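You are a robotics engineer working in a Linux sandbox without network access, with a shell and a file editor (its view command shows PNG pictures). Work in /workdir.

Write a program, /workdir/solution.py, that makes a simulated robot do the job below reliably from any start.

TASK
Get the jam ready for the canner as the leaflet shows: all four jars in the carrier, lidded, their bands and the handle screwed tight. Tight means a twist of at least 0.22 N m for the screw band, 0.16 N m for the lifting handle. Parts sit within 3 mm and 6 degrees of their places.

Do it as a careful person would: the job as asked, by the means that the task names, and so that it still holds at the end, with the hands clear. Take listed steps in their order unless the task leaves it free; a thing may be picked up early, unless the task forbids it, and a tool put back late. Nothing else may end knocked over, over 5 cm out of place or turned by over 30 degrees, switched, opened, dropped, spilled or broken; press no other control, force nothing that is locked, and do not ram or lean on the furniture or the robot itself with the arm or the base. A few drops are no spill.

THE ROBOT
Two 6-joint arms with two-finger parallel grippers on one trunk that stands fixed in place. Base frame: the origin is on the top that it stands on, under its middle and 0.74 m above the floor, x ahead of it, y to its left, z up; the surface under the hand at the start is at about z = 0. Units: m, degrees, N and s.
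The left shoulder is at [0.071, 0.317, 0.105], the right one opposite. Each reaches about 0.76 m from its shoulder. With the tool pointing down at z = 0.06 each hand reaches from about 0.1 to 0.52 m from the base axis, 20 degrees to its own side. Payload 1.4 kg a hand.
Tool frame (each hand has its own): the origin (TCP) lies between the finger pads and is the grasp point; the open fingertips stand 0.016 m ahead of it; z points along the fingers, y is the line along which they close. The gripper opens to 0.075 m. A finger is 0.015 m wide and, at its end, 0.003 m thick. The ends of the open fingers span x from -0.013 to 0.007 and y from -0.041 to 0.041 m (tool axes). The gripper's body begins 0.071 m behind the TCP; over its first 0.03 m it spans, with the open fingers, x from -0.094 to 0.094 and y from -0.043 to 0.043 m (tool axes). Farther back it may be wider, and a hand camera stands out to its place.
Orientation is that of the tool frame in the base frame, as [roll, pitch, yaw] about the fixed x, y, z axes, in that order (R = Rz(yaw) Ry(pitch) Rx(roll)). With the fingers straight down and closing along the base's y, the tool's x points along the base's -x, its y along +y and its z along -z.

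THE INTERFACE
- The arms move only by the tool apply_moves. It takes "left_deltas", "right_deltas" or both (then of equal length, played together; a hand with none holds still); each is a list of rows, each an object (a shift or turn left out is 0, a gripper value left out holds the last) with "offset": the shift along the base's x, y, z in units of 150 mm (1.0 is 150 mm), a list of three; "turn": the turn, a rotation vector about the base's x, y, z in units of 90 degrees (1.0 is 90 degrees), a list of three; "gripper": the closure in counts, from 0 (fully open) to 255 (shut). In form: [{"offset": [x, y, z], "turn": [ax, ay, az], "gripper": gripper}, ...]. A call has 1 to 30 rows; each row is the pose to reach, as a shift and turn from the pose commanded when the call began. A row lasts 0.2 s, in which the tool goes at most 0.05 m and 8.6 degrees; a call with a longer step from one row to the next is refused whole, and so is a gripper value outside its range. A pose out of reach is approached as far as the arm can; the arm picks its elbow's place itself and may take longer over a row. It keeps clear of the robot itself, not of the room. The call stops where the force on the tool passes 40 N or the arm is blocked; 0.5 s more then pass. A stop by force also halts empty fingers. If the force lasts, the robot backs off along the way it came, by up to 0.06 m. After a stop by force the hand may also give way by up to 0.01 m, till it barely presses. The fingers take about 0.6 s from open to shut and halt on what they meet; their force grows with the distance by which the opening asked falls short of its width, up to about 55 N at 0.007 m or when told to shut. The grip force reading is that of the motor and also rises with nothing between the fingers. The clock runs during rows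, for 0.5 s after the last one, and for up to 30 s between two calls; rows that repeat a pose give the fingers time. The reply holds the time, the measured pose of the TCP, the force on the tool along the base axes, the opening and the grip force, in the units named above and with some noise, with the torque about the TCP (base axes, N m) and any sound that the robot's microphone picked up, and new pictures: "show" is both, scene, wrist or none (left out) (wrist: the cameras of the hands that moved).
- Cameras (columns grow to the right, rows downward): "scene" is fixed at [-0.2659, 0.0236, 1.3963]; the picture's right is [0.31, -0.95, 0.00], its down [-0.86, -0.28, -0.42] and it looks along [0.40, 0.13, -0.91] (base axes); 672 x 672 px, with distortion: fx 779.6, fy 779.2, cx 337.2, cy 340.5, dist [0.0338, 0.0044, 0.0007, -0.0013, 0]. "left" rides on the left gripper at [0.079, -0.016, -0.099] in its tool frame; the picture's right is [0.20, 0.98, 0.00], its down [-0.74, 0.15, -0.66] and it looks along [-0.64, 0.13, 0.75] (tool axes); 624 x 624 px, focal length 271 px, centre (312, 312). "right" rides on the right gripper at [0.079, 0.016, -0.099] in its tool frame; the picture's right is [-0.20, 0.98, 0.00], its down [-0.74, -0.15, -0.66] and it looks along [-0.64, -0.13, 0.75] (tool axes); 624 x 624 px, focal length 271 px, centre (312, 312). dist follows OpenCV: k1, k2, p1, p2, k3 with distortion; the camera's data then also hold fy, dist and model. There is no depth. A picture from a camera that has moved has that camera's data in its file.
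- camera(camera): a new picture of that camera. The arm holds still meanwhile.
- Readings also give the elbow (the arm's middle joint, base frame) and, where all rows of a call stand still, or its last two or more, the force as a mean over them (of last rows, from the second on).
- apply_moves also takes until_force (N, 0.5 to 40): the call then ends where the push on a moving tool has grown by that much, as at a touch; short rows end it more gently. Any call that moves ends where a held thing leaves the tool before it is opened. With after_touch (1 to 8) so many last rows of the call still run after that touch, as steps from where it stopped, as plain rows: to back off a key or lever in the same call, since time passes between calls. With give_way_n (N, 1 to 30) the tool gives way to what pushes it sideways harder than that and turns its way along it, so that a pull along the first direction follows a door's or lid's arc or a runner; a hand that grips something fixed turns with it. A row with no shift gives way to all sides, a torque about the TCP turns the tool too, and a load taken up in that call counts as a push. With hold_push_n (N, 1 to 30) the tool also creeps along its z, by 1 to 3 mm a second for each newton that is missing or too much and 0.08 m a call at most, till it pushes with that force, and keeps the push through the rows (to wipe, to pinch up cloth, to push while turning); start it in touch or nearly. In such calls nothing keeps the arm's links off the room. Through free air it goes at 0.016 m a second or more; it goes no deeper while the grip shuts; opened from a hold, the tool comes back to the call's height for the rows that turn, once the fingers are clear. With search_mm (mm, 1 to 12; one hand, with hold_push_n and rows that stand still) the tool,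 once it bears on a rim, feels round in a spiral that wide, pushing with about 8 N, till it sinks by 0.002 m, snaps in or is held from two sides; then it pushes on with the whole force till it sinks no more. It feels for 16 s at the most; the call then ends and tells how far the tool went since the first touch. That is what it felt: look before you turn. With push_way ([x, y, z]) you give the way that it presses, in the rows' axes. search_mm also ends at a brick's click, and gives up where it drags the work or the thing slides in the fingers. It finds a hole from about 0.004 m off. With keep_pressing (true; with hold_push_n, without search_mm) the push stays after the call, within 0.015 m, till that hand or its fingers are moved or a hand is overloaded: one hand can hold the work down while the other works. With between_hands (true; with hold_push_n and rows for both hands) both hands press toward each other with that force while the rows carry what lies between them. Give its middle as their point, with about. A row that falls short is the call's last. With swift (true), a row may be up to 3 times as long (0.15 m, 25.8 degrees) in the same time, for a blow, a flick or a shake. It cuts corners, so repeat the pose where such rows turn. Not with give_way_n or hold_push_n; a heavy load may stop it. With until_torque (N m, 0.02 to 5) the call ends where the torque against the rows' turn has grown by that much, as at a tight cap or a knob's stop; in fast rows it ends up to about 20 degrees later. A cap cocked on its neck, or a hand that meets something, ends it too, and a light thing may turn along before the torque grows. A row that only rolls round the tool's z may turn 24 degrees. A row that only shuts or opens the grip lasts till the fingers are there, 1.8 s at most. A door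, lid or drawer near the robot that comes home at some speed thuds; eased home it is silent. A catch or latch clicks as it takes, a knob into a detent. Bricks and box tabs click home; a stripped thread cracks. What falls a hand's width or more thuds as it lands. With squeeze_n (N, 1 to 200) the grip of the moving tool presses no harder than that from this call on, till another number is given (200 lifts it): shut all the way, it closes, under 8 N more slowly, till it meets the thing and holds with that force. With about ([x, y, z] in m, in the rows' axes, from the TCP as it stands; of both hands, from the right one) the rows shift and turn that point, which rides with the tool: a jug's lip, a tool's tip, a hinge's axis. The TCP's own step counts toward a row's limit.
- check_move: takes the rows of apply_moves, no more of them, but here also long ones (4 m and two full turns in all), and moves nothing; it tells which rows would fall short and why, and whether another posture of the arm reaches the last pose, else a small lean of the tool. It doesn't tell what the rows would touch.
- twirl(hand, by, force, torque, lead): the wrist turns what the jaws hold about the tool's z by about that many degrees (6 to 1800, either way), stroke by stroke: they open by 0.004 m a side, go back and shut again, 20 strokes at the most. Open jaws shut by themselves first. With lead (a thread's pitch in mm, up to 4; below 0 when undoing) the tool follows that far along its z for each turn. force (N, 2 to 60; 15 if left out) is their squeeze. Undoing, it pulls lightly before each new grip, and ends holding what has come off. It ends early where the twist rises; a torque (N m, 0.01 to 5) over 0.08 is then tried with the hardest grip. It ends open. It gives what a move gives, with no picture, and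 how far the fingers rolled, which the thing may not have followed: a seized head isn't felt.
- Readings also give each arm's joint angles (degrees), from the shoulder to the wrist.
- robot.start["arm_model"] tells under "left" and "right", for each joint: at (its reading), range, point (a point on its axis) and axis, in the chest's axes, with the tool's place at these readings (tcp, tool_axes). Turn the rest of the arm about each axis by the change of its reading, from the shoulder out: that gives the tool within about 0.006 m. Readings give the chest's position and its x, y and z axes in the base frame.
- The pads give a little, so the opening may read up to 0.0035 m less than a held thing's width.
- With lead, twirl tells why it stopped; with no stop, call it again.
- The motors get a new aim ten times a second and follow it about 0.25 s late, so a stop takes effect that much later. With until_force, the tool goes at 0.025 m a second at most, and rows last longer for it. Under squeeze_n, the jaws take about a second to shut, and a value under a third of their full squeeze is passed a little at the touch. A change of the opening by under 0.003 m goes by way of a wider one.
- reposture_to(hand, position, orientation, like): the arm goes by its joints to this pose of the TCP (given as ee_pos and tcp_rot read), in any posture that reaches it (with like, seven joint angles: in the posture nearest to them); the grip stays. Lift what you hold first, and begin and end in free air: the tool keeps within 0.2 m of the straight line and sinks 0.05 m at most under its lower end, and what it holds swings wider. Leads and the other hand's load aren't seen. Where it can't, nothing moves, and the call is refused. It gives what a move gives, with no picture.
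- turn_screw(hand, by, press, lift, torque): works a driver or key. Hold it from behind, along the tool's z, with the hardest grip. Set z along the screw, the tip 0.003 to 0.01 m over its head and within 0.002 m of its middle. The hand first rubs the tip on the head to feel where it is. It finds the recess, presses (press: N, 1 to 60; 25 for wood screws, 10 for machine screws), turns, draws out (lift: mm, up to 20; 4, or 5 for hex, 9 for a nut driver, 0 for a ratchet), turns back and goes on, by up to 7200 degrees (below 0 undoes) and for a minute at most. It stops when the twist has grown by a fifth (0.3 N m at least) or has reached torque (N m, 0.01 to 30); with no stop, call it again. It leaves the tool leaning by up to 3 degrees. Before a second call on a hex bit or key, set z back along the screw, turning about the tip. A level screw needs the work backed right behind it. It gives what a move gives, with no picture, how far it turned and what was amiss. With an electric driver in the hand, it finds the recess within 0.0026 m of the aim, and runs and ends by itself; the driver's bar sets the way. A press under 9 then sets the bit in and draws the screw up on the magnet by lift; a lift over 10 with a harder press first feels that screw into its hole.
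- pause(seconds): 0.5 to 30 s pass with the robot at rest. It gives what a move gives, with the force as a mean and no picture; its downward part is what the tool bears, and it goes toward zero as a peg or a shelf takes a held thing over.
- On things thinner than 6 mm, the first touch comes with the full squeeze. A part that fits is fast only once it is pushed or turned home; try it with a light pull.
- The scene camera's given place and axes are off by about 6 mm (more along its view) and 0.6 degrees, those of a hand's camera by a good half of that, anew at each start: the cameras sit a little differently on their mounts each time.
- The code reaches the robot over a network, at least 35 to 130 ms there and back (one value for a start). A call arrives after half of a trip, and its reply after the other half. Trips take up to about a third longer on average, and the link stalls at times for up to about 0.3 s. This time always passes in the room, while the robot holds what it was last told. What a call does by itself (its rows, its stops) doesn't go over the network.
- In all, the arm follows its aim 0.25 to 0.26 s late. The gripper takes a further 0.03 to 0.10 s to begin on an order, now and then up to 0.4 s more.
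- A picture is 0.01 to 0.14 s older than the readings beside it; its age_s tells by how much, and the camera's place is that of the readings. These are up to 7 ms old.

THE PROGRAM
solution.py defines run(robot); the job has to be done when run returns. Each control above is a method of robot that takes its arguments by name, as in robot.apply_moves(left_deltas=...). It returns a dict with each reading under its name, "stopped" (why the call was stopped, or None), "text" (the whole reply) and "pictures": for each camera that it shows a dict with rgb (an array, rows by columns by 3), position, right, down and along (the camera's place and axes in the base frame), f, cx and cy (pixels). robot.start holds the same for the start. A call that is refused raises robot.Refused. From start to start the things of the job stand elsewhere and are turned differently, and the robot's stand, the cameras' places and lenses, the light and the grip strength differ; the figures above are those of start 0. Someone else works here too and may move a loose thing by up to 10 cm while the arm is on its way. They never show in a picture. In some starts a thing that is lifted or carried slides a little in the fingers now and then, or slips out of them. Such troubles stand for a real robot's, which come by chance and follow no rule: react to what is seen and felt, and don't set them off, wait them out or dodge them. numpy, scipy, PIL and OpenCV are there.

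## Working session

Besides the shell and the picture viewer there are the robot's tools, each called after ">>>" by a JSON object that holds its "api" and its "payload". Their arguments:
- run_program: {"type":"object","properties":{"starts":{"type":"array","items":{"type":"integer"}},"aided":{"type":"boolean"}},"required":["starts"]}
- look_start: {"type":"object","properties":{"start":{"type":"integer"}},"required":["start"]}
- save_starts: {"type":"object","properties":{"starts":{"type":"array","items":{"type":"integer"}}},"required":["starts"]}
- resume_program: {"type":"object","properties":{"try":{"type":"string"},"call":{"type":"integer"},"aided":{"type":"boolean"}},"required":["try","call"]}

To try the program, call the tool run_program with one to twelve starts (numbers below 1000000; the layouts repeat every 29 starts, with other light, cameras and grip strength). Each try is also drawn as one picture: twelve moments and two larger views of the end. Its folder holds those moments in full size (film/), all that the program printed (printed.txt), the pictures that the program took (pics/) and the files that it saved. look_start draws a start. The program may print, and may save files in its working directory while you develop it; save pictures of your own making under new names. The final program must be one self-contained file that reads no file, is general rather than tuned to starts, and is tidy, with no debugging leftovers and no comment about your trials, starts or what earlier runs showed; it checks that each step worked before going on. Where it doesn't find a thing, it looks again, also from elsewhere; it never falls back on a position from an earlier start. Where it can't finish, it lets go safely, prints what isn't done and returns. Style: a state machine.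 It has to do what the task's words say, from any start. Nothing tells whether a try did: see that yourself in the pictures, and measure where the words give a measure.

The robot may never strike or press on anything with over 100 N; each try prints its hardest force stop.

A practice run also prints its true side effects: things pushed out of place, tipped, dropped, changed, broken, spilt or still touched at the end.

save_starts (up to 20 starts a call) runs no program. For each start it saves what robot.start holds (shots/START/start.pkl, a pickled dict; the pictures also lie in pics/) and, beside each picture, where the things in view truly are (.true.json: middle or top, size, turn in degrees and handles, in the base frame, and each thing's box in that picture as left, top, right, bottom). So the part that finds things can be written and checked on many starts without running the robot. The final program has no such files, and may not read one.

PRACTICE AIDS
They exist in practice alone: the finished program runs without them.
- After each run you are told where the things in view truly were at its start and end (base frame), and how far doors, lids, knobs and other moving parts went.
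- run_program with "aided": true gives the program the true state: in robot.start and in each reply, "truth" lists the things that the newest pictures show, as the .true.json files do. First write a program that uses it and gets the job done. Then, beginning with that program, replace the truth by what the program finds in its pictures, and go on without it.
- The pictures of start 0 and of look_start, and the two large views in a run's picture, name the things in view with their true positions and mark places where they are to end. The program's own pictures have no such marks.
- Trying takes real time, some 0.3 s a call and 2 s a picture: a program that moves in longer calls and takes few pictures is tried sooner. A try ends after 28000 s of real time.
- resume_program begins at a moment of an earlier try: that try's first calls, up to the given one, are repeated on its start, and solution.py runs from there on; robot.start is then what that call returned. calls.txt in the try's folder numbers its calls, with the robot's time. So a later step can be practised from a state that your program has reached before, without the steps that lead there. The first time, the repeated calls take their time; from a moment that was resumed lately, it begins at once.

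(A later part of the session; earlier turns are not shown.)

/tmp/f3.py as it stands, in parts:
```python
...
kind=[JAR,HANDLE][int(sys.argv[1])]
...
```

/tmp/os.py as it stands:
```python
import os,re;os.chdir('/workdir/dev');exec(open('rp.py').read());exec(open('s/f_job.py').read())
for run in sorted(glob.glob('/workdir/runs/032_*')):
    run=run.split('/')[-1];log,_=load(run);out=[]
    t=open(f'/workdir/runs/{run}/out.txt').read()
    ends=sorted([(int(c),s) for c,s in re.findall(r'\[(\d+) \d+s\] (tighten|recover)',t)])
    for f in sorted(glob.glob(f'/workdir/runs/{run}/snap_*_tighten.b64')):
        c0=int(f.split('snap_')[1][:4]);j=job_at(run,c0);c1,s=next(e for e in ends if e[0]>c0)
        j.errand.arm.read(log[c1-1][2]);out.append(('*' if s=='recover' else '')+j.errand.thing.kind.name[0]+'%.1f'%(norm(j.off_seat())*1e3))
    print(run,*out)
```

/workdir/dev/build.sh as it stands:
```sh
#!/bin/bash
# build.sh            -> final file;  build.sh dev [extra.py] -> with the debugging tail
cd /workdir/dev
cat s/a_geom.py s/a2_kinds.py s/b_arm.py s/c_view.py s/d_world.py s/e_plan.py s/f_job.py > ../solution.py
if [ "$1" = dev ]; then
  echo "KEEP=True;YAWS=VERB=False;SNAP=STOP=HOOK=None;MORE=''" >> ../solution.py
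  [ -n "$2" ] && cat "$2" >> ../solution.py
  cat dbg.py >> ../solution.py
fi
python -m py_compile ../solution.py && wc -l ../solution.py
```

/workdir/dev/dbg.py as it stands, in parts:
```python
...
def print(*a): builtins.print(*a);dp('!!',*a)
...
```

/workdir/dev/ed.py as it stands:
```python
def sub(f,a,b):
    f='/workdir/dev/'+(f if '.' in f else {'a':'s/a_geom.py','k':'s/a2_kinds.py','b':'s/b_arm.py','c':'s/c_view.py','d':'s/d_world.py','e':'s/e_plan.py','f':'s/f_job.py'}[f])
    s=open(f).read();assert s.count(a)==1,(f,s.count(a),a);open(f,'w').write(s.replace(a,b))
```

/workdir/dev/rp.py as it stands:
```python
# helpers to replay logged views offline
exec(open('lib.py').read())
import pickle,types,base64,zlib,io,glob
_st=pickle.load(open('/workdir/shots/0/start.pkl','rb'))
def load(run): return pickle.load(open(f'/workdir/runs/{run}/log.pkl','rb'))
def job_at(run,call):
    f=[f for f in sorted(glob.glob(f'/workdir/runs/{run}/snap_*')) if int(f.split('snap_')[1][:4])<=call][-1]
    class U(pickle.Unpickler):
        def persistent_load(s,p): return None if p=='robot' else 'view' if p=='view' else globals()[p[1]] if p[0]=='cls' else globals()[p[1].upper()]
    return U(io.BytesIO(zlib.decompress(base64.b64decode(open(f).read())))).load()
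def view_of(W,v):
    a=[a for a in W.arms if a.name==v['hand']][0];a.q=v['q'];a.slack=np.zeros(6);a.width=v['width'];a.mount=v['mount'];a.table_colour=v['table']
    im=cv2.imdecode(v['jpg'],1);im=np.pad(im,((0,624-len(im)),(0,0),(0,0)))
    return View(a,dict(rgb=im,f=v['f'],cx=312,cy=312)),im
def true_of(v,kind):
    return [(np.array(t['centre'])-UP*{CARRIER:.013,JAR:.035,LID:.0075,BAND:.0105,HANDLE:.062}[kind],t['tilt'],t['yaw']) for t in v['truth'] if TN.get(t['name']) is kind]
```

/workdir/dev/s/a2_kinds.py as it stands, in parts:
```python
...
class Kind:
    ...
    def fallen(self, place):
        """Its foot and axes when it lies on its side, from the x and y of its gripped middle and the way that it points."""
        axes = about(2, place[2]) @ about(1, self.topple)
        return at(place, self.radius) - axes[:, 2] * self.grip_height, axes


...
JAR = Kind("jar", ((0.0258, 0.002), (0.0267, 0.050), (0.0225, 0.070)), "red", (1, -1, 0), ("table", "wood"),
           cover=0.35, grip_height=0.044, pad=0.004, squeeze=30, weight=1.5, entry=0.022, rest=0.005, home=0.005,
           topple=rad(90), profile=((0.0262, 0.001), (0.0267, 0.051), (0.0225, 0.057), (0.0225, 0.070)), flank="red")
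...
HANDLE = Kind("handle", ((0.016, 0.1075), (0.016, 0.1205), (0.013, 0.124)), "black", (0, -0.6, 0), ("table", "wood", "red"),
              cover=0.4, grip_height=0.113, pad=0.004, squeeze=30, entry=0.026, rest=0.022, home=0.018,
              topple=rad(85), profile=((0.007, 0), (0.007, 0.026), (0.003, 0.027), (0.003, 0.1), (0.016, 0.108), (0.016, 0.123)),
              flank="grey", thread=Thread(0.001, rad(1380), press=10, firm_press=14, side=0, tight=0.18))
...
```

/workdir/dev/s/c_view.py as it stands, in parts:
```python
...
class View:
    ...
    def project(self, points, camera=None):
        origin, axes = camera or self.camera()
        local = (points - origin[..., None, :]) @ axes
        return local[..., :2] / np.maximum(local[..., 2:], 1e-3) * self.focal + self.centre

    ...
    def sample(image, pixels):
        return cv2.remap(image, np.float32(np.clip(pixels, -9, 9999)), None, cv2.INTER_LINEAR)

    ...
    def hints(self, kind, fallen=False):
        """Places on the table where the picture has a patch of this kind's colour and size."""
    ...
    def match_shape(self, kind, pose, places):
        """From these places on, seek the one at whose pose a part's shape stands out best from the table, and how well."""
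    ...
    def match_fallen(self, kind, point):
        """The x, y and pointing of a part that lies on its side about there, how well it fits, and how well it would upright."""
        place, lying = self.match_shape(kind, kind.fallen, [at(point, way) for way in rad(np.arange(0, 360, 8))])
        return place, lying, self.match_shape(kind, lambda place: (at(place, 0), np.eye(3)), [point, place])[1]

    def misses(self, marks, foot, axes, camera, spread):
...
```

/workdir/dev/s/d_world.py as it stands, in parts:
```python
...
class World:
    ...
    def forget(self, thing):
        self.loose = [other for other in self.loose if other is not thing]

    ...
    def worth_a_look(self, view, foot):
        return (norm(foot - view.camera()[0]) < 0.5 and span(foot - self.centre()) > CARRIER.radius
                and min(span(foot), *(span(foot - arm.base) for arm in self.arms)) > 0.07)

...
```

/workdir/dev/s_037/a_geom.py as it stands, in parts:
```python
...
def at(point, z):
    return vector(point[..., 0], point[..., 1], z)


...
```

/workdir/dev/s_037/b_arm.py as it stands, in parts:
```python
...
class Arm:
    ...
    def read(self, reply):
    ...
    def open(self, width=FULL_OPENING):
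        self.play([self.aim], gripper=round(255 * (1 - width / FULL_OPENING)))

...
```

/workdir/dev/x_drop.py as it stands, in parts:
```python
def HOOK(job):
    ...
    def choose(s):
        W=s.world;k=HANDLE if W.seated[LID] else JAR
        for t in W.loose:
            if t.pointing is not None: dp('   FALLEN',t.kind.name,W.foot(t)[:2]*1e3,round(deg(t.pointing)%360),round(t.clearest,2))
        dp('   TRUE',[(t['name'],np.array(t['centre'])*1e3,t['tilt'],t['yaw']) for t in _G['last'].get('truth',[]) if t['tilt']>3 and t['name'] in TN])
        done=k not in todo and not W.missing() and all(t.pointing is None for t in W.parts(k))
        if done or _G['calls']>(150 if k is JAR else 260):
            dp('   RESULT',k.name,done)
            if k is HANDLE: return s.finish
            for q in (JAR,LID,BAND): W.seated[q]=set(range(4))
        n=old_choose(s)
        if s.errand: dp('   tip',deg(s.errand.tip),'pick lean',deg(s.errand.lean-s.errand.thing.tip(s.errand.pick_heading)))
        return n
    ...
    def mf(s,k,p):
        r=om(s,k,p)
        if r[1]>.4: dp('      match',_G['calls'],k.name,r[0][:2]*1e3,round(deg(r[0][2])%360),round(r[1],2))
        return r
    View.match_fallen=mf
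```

```bash
cd /workdir/dev; python - <<'P'
from ed import sub
sub('k','''    topple: float = 0       # how far it is tipped when it has fallen over, ...
    profile: tuple = ()     # ... the circles that make its shape then ...
    flank: str = ""         # ... and the colour of its side
''','''    topple: float = 0       # how far it is tipped when it has fallen over ...
    profile: tuple = ()     # ... and the circles that make its shape then
''')
sub('k',', flank="red")',')')
sub('k','flank="grey", ','')
sub('c','''            side = self.project(foot + np.linspace(0.1, 0.7, 12)[None, :, None] * kind.height * axes[:, 2], camera)
            return ((inside[1] - inside[0]) / max(sum(inside), 0.7) - around[1] / max(sum(around), 0.1)
                    + self.sample(self.colours[kind.flank], side).mean()) / 2
''','''            fit = (inside[1] - inside[0]) / max(sum(inside), 0.7) - around[1] / max(sum(around), 0.1)
            if kind is HANDLE:      # its shaft is too thin to tell by its outline alone
                shaft = self.project(foot + np.linspace(0.01, 0.09, 12)[:, None] * axes[:, 2], camera)
                return (fit + self.sample(self.colours["grey"], shaft[None]).mean()) / 2
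            return fit
''')
sub('c',' * (bright > -0.7)}',' * (bright > -0.9)}')
P
python /tmp/s8.py 118 119 122 124 126 128 > /tmp/o1.txt 2>&1 & python /tmp/s8.py 130 131 134 136 141 143 > /tmp/o2.txt 2>&1; wait; cat /tmp/o1.txt /tmp/o2.txt | sort -s -k1,1| cut -c1-200 > /tmp/vA.txt
python - <<'P'
from ed import sub
sub('c',' * (bright > -0.9)}','}')
P
python /tmp/s8.py 118 119 122 124 126 128 > /tmp/o1.txt 2>&1 & python /tmp/s8.py 130 131 134 136 141 143 > /tmp/o2.txt 2>&1; wait; cat /tmp/o1.txt /tmp/o2.txt | sort -s -k1,1| cut -c1-200 > /tmp/vB.txt
python - <<'P'
A={tuple(l.split()[:3]):l for l in open('/tmp/vA.txt')};B={tuple(l.split()[:3]):l for l in open('/tmp/vB.txt')}
for k in A:
    f=lambda l:l[l.index('['):].strip().replace("'",'')[:75] if l else ''
    print(*k,A[k].split()[3][:4],f(A[k]).ljust(50),'|',f(B.get(k)))
P
```

```text
handle 118 89 reco [TRUE 0.75/-0.40 err 5 pt 25]                      | [TRUE 0.66/-0.41 err 3 pt 26]
handle 118 90 reco [TRUE 0.72/-0.08 err 9 pt 24]                      | [TRUE 0.56/-0.07 err 4 pt 26]
handle 118 96 surv [TRUE 0.44/-0.03 err 9 pt 25]                      | [TRUE 0.37/0.00 err 8 pt 31]
handle 118 97 surv [TRUE 0.38/-0.29 err 6 pt 21]                      | [TRUE 0.24/-0.29 err 6 pt 24]
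handle 119 87 reco [TRUE 0.77/-0.04 err 5 pt 308]                     | [TRUE 0.64/-0.28 err 3 pt 308]
handle 119 88 reco [TRUE 0.70/-0.06 err 6 pt 309]                     | [TRUE 0.55/-0.08 err 7 pt 308]
handle 119 89 surv []                                                 | []
handle 119 97 surv [TRUE 0.75/-0.31 err 5 pt 308]                     | [TRUE 0.60/-0.31 err 6 pt 311]
handle 122 172 reco [TRUE 0.81/-0.27 err 7 pt 118]                     | [TRUE 0.70/-0.25 err 7 pt 119]
handle 122 173 reco [TRUE 0.78/-0.26 err 10 pt 116]                    | [TRUE 0.68/-0.29 err 9 pt 119]
handle 122 181 surv [TRUE 0.78/-0.06 err 9 pt 118]                     | [TRUE 0.63/-0.17 err 10 pt 119]
handle 124 105 reco [TRUE 0.81/0.20 err 4 pt 88]                       | [TRUE 0.58/0.23 err 14 pt 89]
handle 124 106 surv [TRUE 0.79/-0.07 err 4 pt 91]                      | [TRUE 0.59/-0.05 err 8 pt 91]
handle 124 109 surv [TRUE 0.65/-0.10 err 5 pt 91]                      | [TRUE 0.38/-0.11 err 5 pt 91]
handle 124 114 surv [TRUE 0.71/0.19 err 5 pt 89]                       | [TRUE 0.59/0.18 err 5 pt 88]
handle 126 78 appr [TRUE 0.74/0.14 err 7 pt 197]                      | [TRUE 0.66/0.19 err 8 pt 198]
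handle 126 82 appr [false 0.64/0.16 [197.4 273. ]]                    | [TRUE 0.58/0.17 err 45 pt 247]
handle 126 102 surv [TRUE 0.81/0.27 err 2 pt 197]                      | [TRUE 0.64/0.26 err 6 pt 196]
handle 126 105 surv [TRUE 0.75/-0.03 err 3 pt 197]                     | [TRUE 0.73/-0.13 err 3 pt 197]
handle 128 94 reco [TRUE 0.78/0.17 err 1 pt 322]                      | [TRUE 0.70/0.14 err 0 pt 323]
handle 128 95 reco [TRUE 0.82/-0.23 err 1 pt 321]                     | [TRUE 0.70/-0.23 err 1 pt 322]
handle 128 102 surv [TRUE 0.77/-0.32 err 1 pt 321]                     | [TRUE 0.70/-0.31 err 0 pt 321]
handle 128 103 surv [TRUE 0.81/-0.36 err 2 pt 320]                     | [TRUE 0.66/-0.32 err 1 pt 321]
handle 130 102 reco []                                                 | []
handle 130 103 reco [TRUE 0.78/0.12 err 5 pt 125]                      | [TRUE 0.65/0.14 err 10 pt 127]
handle 130 109 surv [TRUE 0.78/0.13 err 5 pt 124]                      | [TRUE 0.63/0.25 err 5 pt 125]
handle 131 102 reco [TRUE 0.72/-0.22 err 2 pt 303]                     | [TRUE 0.69/-0.26 err 1 pt 305]
handle 131 103 reco [TRUE 0.76/-0.09 err 4 pt 304]                     | [TRUE 0.67/-0.07 err 4 pt 305]
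handle 131 107 surv [TRUE 0.82/-0.27 err 4 pt 304]                     | [TRUE 0.75/-0.28 err 4 pt 307]
handle 131 108 surv [TRUE 0.43/0.03 err 3 pt 302]                      | [TRUE 0.33/-0.01 err 6 pt 311]
handle 131 109 surv [TRUE 0.78/0.32 err 2 pt 306]                      | [TRUE 0.67/0.12 err 1 pt 306]
handle 134 95 reco [TRUE 0.81/-0.42 err 4 pt 95]                      | [TRUE 0.72/-0.42 err 2 pt 98]
handle 134 96 reco [TRUE 0.82/-0.07 err 3 pt 97]                      | [TRUE 0.71/-0.07 err 2 pt 97]
handle 134 104 surv []                                                 | []
handle 136 95 reco [TRUE 0.75/-0.19 err 4 pt 144]                     | [TRUE 0.71/-0.26 err 1 pt 145]
handle 136 97 reco [TRUE 0.85/-0.03 err 4 pt 145]                     | [TRUE 0.77/-0.20 err 4 pt 145]
handle 143 96 reco []                                                 | []
handle 143 98 surv []                                                 | []
handle 143 101 surv []                                                 | []
handle 143 107 surv []                                                 | []
handle 143 114 surv [TRUE 0.69/-0.06 err 9 pt 242]                     | [TRUE 0.65/-0.22 err 8 pt 243]
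jar 118 56 reco [TRUE 0.70/0.54 err 14 pt 235]                     | [TRUE 0.70/0.54 err 14 pt 235]
jar 118 57 reco [TRUE 0.89/0.56 err 5 pt 240]                      | [TRUE 0.89/0.56 err 5 pt 240]
jar 118 59 appr [TRUE 0.82/0.77 err 5 pt 239]                      | [TRUE 0.82/0.77 err 5 pt 239]
jar 118 60 appr [TRUE 0.62/0.31 err 7 pt 241]                      | [TRUE 0.79/0.30 err 6 pt 240]
jar 119 51 reco [TRUE 0.80/0.47 err 2 pt 228]                      | [TRUE 0.80/0.47 err 2 pt 228]
jar 119 53 reco [TRUE 0.93/0.19 err 4 pt 229]                      | [TRUE 0.93/0.19 err 4 pt 229]
jar 119 58 appr [TRUE 0.80/0.76 err 4 pt 230]                      | [TRUE 0.80/0.76 err 4 pt 230]
jar 119 59 appr [TRUE 0.70/0.33 err 7 pt 227]                      | [TRUE 0.74/0.33 err 4 pt 228]
jar 122 59 reco [false 0.86/0.66 [461.3 568. ], TRUE 0.81/0.44 err 7 pt 125] | [false 0.86/0.65 [462.  568.7], TRUE 0.81/0.44 err 7 pt 125]
jar 122 60 reco [TRUE 0.93/0.44 err 7 pt 125]                      | [TRUE 0.93/0.44 err 7 pt 125]
jar 122 62 appr [TRUE 0.81/0.46 err 6 pt 125]                      | [TRUE 0.86/0.50 err 7 pt 124]
jar 122 63 appr [TRUE 0.80/0.51 err 8 pt 123]                      | [TRUE 0.87/0.51 err 8 pt 125]
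jar 122 75 chec [TRUE 0.80/0.45 err 1 pt 35]                       | [TRUE 0.80/0.45 err 1 pt 35]
jar 122 77 appr [TRUE 0.91/0.48 err 1 pt 36]                       | [TRUE 0.91/0.48 err 1 pt 35]
jar 122 78 appr [TRUE 0.78/0.41 err 2 pt 35]                       | [TRUE 0.78/0.41 err 2 pt 35]
jar 122 89 chec [TRUE 0.66/0.43 err 5 pt 151]                      | [TRUE 0.83/0.52 err 6 pt 151]
jar 122 91 appr [false 0.80/0.78 [337. 481.], TRUE 0.69/0.46 err 6 pt 150] | [false 0.87/0.79 [336.9 481.1], TRUE 0.72/0.47 err 6 pt 150]
jar 124 67 reco [TRUE 0.82/0.43 err 4 pt 30]                       | [TRUE 0.83/0.43 err 4 pt 30]
jar 124 68 reco [TRUE 0.92/0.45 err 3 pt 30]                       | [TRUE 0.92/0.45 err 3 pt 30]
jar 124 70 appr [TRUE 0.72/0.50 err 1 pt 30]                       | [TRUE 0.79/0.44 err 1 pt 29]
jar 124 71 appr [TRUE 0.76/0.48 err 1 pt 30]                       | [TRUE 0.88/0.43 err 1 pt 29]
jar 126 54 reco [TRUE 0.82/0.21 err 17 pt 276]                     | [TRUE 0.82/0.21 err 17 pt 276]
jar 126 55 reco [TRUE 0.73/0.59 err 3 pt 274]                      | [TRUE 0.90/0.48 err 3 pt 275]
jar 126 57 appr [TRUE 0.75/0.42 err 3 pt 272]                      | [TRUE 0.90/0.56 err 3 pt 274]
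jar 126 58 appr [TRUE 0.73/0.59 err 2 pt 273]                      | [TRUE 0.89/0.67 err 2 pt 274]
jar 126 69 chec [TRUE 0.81/0.64 err 3 pt 286]                      | [TRUE 0.88/0.70 err 3 pt 287]
jar 126 73 appr [TRUE 0.72/0.42 err 4 pt 286]                      | [TRUE 0.78/0.46 err 4 pt 286]
jar 126 74 appr [TRUE 0.85/0.49 err 1 pt 288]                      | [TRUE 0.85/0.49 err 1 pt 288]
jar 126 78 appr [TRUE 0.69/0.41 err 3 pt 287]                      | [TRUE 0.76/0.46 err 2 pt 286, false 0.61/0.58 [218.  228.7]]
jar 126 82 appr [TRUE 0.74/0.40 err 4 pt 286]                      | [TRUE 0.82/0.47 err 3 pt 286]
jar 128 57 reco [TRUE 0.74/0.51 err 5 pt 270]                      | [TRUE 0.74/0.51 err 5 pt 270]
jar 128 59 reco [TRUE 0.88/0.20 err 1 pt 272]                      | [TRUE 0.92/0.18 err 1 pt 272]
jar 128 61 appr [TRUE 0.81/0.76 err 3 pt 273]                      | [TRUE 0.81/0.76 err 3 pt 273]
jar 128 62 appr [TRUE 0.67/0.30 err 2 pt 270]                      | [TRUE 0.71/0.30 err 2 pt 271]
jar 130 65 reco [TRUE 0.51/0.43 err 28 pt 302]                     | [TRUE 0.51/0.41 err 28 pt 302]
jar 130 67 reco [TRUE 0.91/0.22 err 2 pt 122]                      | [TRUE 0.92/0.22 err 2 pt 121]
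jar 130 69 appr [TRUE 0.64/0.38 err 2 pt 120]                      | [TRUE 0.76/0.47 err 2 pt 121]
jar 130 70 appr [TRUE 0.65/0.39 err 3 pt 122]                      | [TRUE 0.81/0.42 err 3 pt 121]
jar 131 48 reco [TRUE 0.57/-0.01 err 38 pt 301]                    | [TRUE 0.57/-0.01 err 38 pt 301]
jar 131 50 reco [TRUE 0.86/0.27 err 1 pt 122]                      | [TRUE 0.86/0.27 err 1 pt 122]
jar 131 56 appr [TRUE 0.83/0.50 err 2 pt 121]                      | [TRUE 0.85/0.49 err 2 pt 121]
jar 131 57 appr [TRUE 0.77/0.44 err 1 pt 122]                      | [TRUE 0.84/0.43 err 1 pt 121]
jar 131 71 chec [TRUE 0.89/0.50 err 2 pt 68]                       | [TRUE 0.89/0.50 err 2 pt 68]
jar 131 73 appr [TRUE 0.84/0.46 err 4 pt 67]                       | [TRUE 0.84/0.46 err 4 pt 67]
jar 131 74 appr [TRUE 0.85/0.43 err 2 pt 67]                       | [TRUE 0.85/0.43 err 2 pt 67]
jar 134 60 reco [TRUE 0.76/0.47 err 3 pt 233]                      | [TRUE 0.76/0.47 err 3 pt 233]
jar 134 62 reco [TRUE 0.90/0.18 err 4 pt 233]                      | [TRUE 0.90/0.18 err 4 pt 233]
jar 134 68 appr [TRUE 0.53/0.58 err 5 pt 238]                      | [TRUE 0.53/0.58 err 5 pt 238]
jar 134 69 appr [TRUE 0.60/0.46 err 3 pt 236]                      | [TRUE 0.61/0.44 err 2 pt 235]
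jar 136 52 reco [TRUE 0.83/0.31 err 14 pt 113]                     | [TRUE 0.81/0.16 err 14 pt 113]
jar 136 53 reco [TRUE 0.80/0.54 err 2 pt 294]                      | [TRUE 0.91/0.65 err 2 pt 295]
jar 136 55 appr [TRUE 0.77/0.45 err 2 pt 294]                      | [TRUE 0.87/0.50 err 3 pt 295]
jar 136 56 appr [TRUE 0.78/0.49 err 2 pt 295]                      | [TRUE 0.86/0.54 err 2 pt 294]
jar 136 66 chec [TRUE 0.64/0.46 err 3 pt 343]                      | [TRUE 0.84/0.54 err 4 pt 344]
jar 136 68 appr [TRUE 0.76/0.59 err 3 pt 343]                      | [TRUE 0.93/0.72 err 3 pt 344]
jar 136 69 appr [TRUE 0.41/0.32 err 16 pt 359]                     | [TRUE 0.64/0.41 err 2 pt 346]
jar 141 61 reco [TRUE 0.76/0.42 err 2 pt 55]                       | [TRUE 0.81/0.45 err 2 pt 55]
jar 141 63 reco [TRUE 0.74/0.18 err 3 pt 55]                       | [TRUE 0.74/0.18 err 3 pt 55]
jar 141 66 appr [TRUE 0.63/0.55 err 1 pt 54]                       | [TRUE 0.77/0.54 err 1 pt 54]
jar 141 67 appr [TRUE 0.50/0.39 err 3 pt 50]                       | [TRUE 0.68/0.44 err 1 pt 52]
jar 141 112 carr [false 0.61/0.38 [196.5 189.1], TRUE 0.42/0.42 err 0 pt 56] | [TRUE 0.50/0.40 err 1 pt 57]
jar 143 58 reco [TRUE 0.59/0.28 err 36 pt 24]                      | [TRUE 0.57/0.24 err 29 pt 30]
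jar 143 60 reco [TRUE 0.67/0.23 err 1 pt 207]                      | [TRUE 0.88/0.28 err 2 pt 206]
jar 143 63 appr [TRUE 0.85/0.64 err 0 pt 205]                      | [TRUE 0.85/0.64 err 0 pt 205]
jar 143 64 appr [TRUE 0.71/0.37 err 2 pt 207]                      | [TRUE 0.76/0.37 err 1 pt 207]
```

```bash
cd /workdir/dev; python - <<'P'
from ed import sub
sub('c','''        table = self.colours["teal"]
''','''        table = self.colours["table" if kind is HANDLE else "teal"]
''')
sub('k','(0.003, 0.027), (0.003, 0.1)','(0.004, 0.027), (0.004, 0.1)')
sub('d','lying > max(0.75, upright + 0.1)','lying > max(0.72, upright + 0.1)')
sub('d','lying > 0.55:','lying > 0.5:')
sub('f','''            if thing.seen_in is not view:
                world.forget(thing)''','''            hidden = low and thing.pointing is not None     # the hand may be in the way of a fallen part's picture
            if thing.seen_in is not view and not hidden:
                world.forget(thing)''')
P
sed -i 's/for kind,name in((JAR,.jam jar.),(HANDLE,.lifting handle.)):/for kind,name in((HANDLE,"lifting handle"),):/' /tmp/s8.py
python /tmp/s8.py 118 119 122 124 126 128 > /tmp/o1.txt 2>&1 & python /tmp/s8.py 130 131 134 136 141 143 > /tmp/o2.txt 2>&1; wait; cat /tmp/o1.txt /tmp/o2.txt | cut -c1-200; cat /tmp/f3.py
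```

```text
handle 118 89 recover vis 0.28 1 ['TRUE 0.79/-0.41 err 5 pt 25']
handle 118 90 recover vis 0.35 1 ['TRUE 0.76/-0.09 err 9 pt 22']
handle 118 96 survey vis 0.39 1 ['TRUE 0.48/-0.03 err 8 pt 25']
handle 118 97 survey --- 0.36 1 ['TRUE 0.39/-0.29 err 5 pt 23']
handle 119 87 recover vis 0.28 3 ['TRUE 0.80/0.07 err 3 pt 308']
handle 119 88 recover vis 0.34 3 ['TRUE 0.77/-0.06 err 5 pt 310']
handle 119 89 survey vis 0.38 2 []
handle 119 97 survey vis 0.33 5 ['TRUE 0.75/-0.32 err 4 pt 307']
handle 122 172 recover vis 0.27 1 ['TRUE 0.86/-0.23 err 8 pt 117']
handle 122 173 recover vis 0.32 1 ['TRUE 0.79/-0.27 err 10 pt 116']
handle 122 181 survey vis 0.33 2 ['TRUE 0.81/-0.06 err 9 pt 117']
handle 124 104 recover --- 0.24 3 ['false 0.61/0.43 [  65.3 -208. ]']
handle 124 105 recover vis 0.34 2 ['TRUE 0.83/0.24 err 4 pt 89']
handle 124 106 survey vis 0.36 4 ['TRUE 0.81/-0.08 err 4 pt 90']
handle 124 109 survey vis 0.37 1 ['TRUE 0.64/-0.13 err 4 pt 94']
handle 124 114 survey vis 0.42 4 ['TRUE 0.74/0.16 err 6 pt 89']
handle 126 78 approach vis 0.29 2 ['TRUE 0.72/0.17 err 7 pt 196']
handle 126 82 approach --- 0.31 2 ['false 0.72/0.24 [198.2 273. ]']
handle 126 102 survey vis 0.30 6 ['TRUE 0.84/0.31 err 2 pt 196']
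handle 126 105 survey vis 0.27 1 ['TRUE 0.77/-0.02 err 4 pt 195']
handle 128 94 recover vis 0.26 1 ['TRUE 0.82/0.14 err 0 pt 322']
handle 128 95 recover vis 0.31 3 ['TRUE 0.80/-0.23 err 1 pt 321']
handle 128 102 survey vis 0.33 1 ['TRUE 0.77/-0.32 err 1 pt 320']
handle 128 103 survey vis 0.30 2 ['TRUE 0.79/-0.35 err 2 pt 320']
handle 130 102 recover vis 0.30 0 []
handle 130 103 recover vis 0.36 1 ['TRUE 0.80/0.18 err 4 pt 125']
handle 130 109 survey vis 0.35 2 ['TRUE 0.81/0.12 err 5 pt 126']
handle 131 102 recover vis 0.27 2 ['TRUE 0.78/-0.23 err 2 pt 304']
handle 131 103 recover vis 0.32 1 ['TRUE 0.82/-0.12 err 2 pt 306']
handle 131 107 survey vis 0.33 4 ['TRUE 0.83/-0.28 err 4 pt 304']
handle 131 108 survey vis 0.36 1 ['TRUE 0.48/0.00 err 4 pt 304']
handle 131 109 survey vis 0.36 1 ['TRUE 0.78/0.31 err 2 pt 305']
handle 134 95 recover vis 0.27 2 ['TRUE 0.84/-0.43 err 2 pt 97']
handle 134 96 recover vis 0.30 1 ['TRUE 0.82/-0.08 err 3 pt 96']
handle 134 104 survey vis 0.33 1 []
handle 136 95 recover vis 0.28 2 ['TRUE 0.79/-0.17 err 3 pt 145']
handle 136 97 recover vis 0.31 1 ['TRUE 0.84/-0.21 err 4 pt 145']
handle 143 96 recover vis 0.32 0 []
handle 143 98 survey vis 0.33 4 []
handle 143 101 survey vis 0.30 1 []
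handle 143 107 survey vis 0.46 3 []
handle 143 114 survey vis 0.46 3 ['TRUE 0.70/-0.23 err 8 pt 244']
import os,sys;sys.path.insert(0,"/workdir/dev");os.chdir('/workdir/dev');exec(open('pl1.py').read().split("if __name__")[0])
kind=[JAR,HANDLE][int(sys.argv[1])]
W=world_of(17);W.loose=[];P=Planner(W);arm=W.arms[0]
for r in (.18,.26,.34,.42,.48,.54,.58):
    out=''
    for ph in range(0,181,30):
        b=rad(20);p=arm.base+polar(r,b);t=Thing(kind,W.belief.add(p[:2],[0,0]),level=kind.radius-kind.grip_height,pointing=b+rad(ph));W.loose=[t]
        e=P.rescue(t)
        out+='   .          ' if e is None else ' %s%3.0f>%3.0f/%3.0f '%('L' if e.tip else 'U',deg(e.lean-t.tip(e.pick_heading)),deg(e.lean-e.tip),deg(wrap(e.place_heading-bearing(e.spot-e.arm.base))))
    print(r,out,flush=True)
```

```bash
cd /workdir/dev; python - <<'P'
from ed import sub
sub('c','''        return place, lying, self.match_shape(kind, lambda place: (at(place, 0), np.eye(3)), [point, place])[1]
''','''        return place, lying, self.match_shape(kind, lambda foot: (at(foot, 0), np.eye(3)), [point, kind.fallen(place)[0]])[1]
''')
sub('x_drop.py',"round(r[1],2))\n","round(r[1],2),round(r[2],2))\n")
sub('x_drop.py',"if r[1]>.4:","if r[1]>.48:")
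sub('x_drop.py',"150 if k is JAR else 260","150 if k is JAR else 270")
P
python /tmp/f3.py 1; cat > /tmp/s9.py <<'P'
import os,sys,time;os.chdir('/workdir/dev')
exec(open('rp.py').read())
for run in sys.argv[1:]:
    run='037_start'+run;log,views=load(run)
    for v in [v for v in views if v['state']=='survey' and v['call']<50][:12]:
        W=job_at(run,60).world
        n=min(len(W.belief.x),len(v['x']));W.belief.x[:n]=v['x'][:n]
        view,im=view_of(W,v)
        for h in [h for h in view.hints(HANDLE,True) if W.worth_a_look(view,h)]:
            p,a,b=view.match_fallen(HANDLE,h)
            if a>.62: print(run,v['call'],p[:2]*1e3,round(a,2),round(b,2),[t['centre'] for t in v['truth'] if t['name']=='lifting handle'],flush=True)
P
python /tmp/s9.py 118 119 122 124 126 128 > /tmp/o1.txt 2>&1 & python /tmp/s9.py 130 131 134 136 141 143 > /tmp/o2.txt 2>&1; wait; cat /tmp/o1.txt /tmp/o2.txt; ./build.sh dev x_drop.py
```

```text
0.18    .           U-20> 65/  0  U-25> 60/  0  U-30> 55/  0  U-10> 75/ 20    .             .          
0.26  U-15> 70/  0  U-15> 70/  0  U-20> 65/  0  U-30> 55/  0  U-30> 55/  0  L 15> 15/-80  L 15> 15/-80 
0.34  U -5> 80/-40  U-10> 75/ 20  U-15> 70/  0  U 35>-50/-110  U-30> 55/  0  L 15> 15/-80  L 15> 15/-80 
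0.42  U  0> 85/-40  U  0> 85/-40  U -5> 80/-40  U 40>-45/-110  U 45>-40/-110  L 15> 15/-80  L 15> 15/-80 
0.48  L 15> 15/-80  L 15> 15/-80  L 20> 20/-80  U -5> 80/-40  U 45>-40/-110  L 15> 15/-80  L 15> 15/-80 
0.54  L 30> 30/-80  L 30> 30/-80  L 40> 40/-80    .           U 45>-40/-110  L 30> 30/-80  L 30> 30/-80 
0.58  L 35> 35/-80  L 40> 40/-80  L-35>-35/-80    .           L-35>-35/ 80  L 40> 40/-80  L 35> 35/-80 
037_start124 44 [ 378. -410.] 0.64 0.53 [[0.396, 0.444, 0.062]]
037_start136 36 [544.3 392.8] 0.66 0.37 [[0.227, 0.467, 0.062]]
1862 ../solution.py
```

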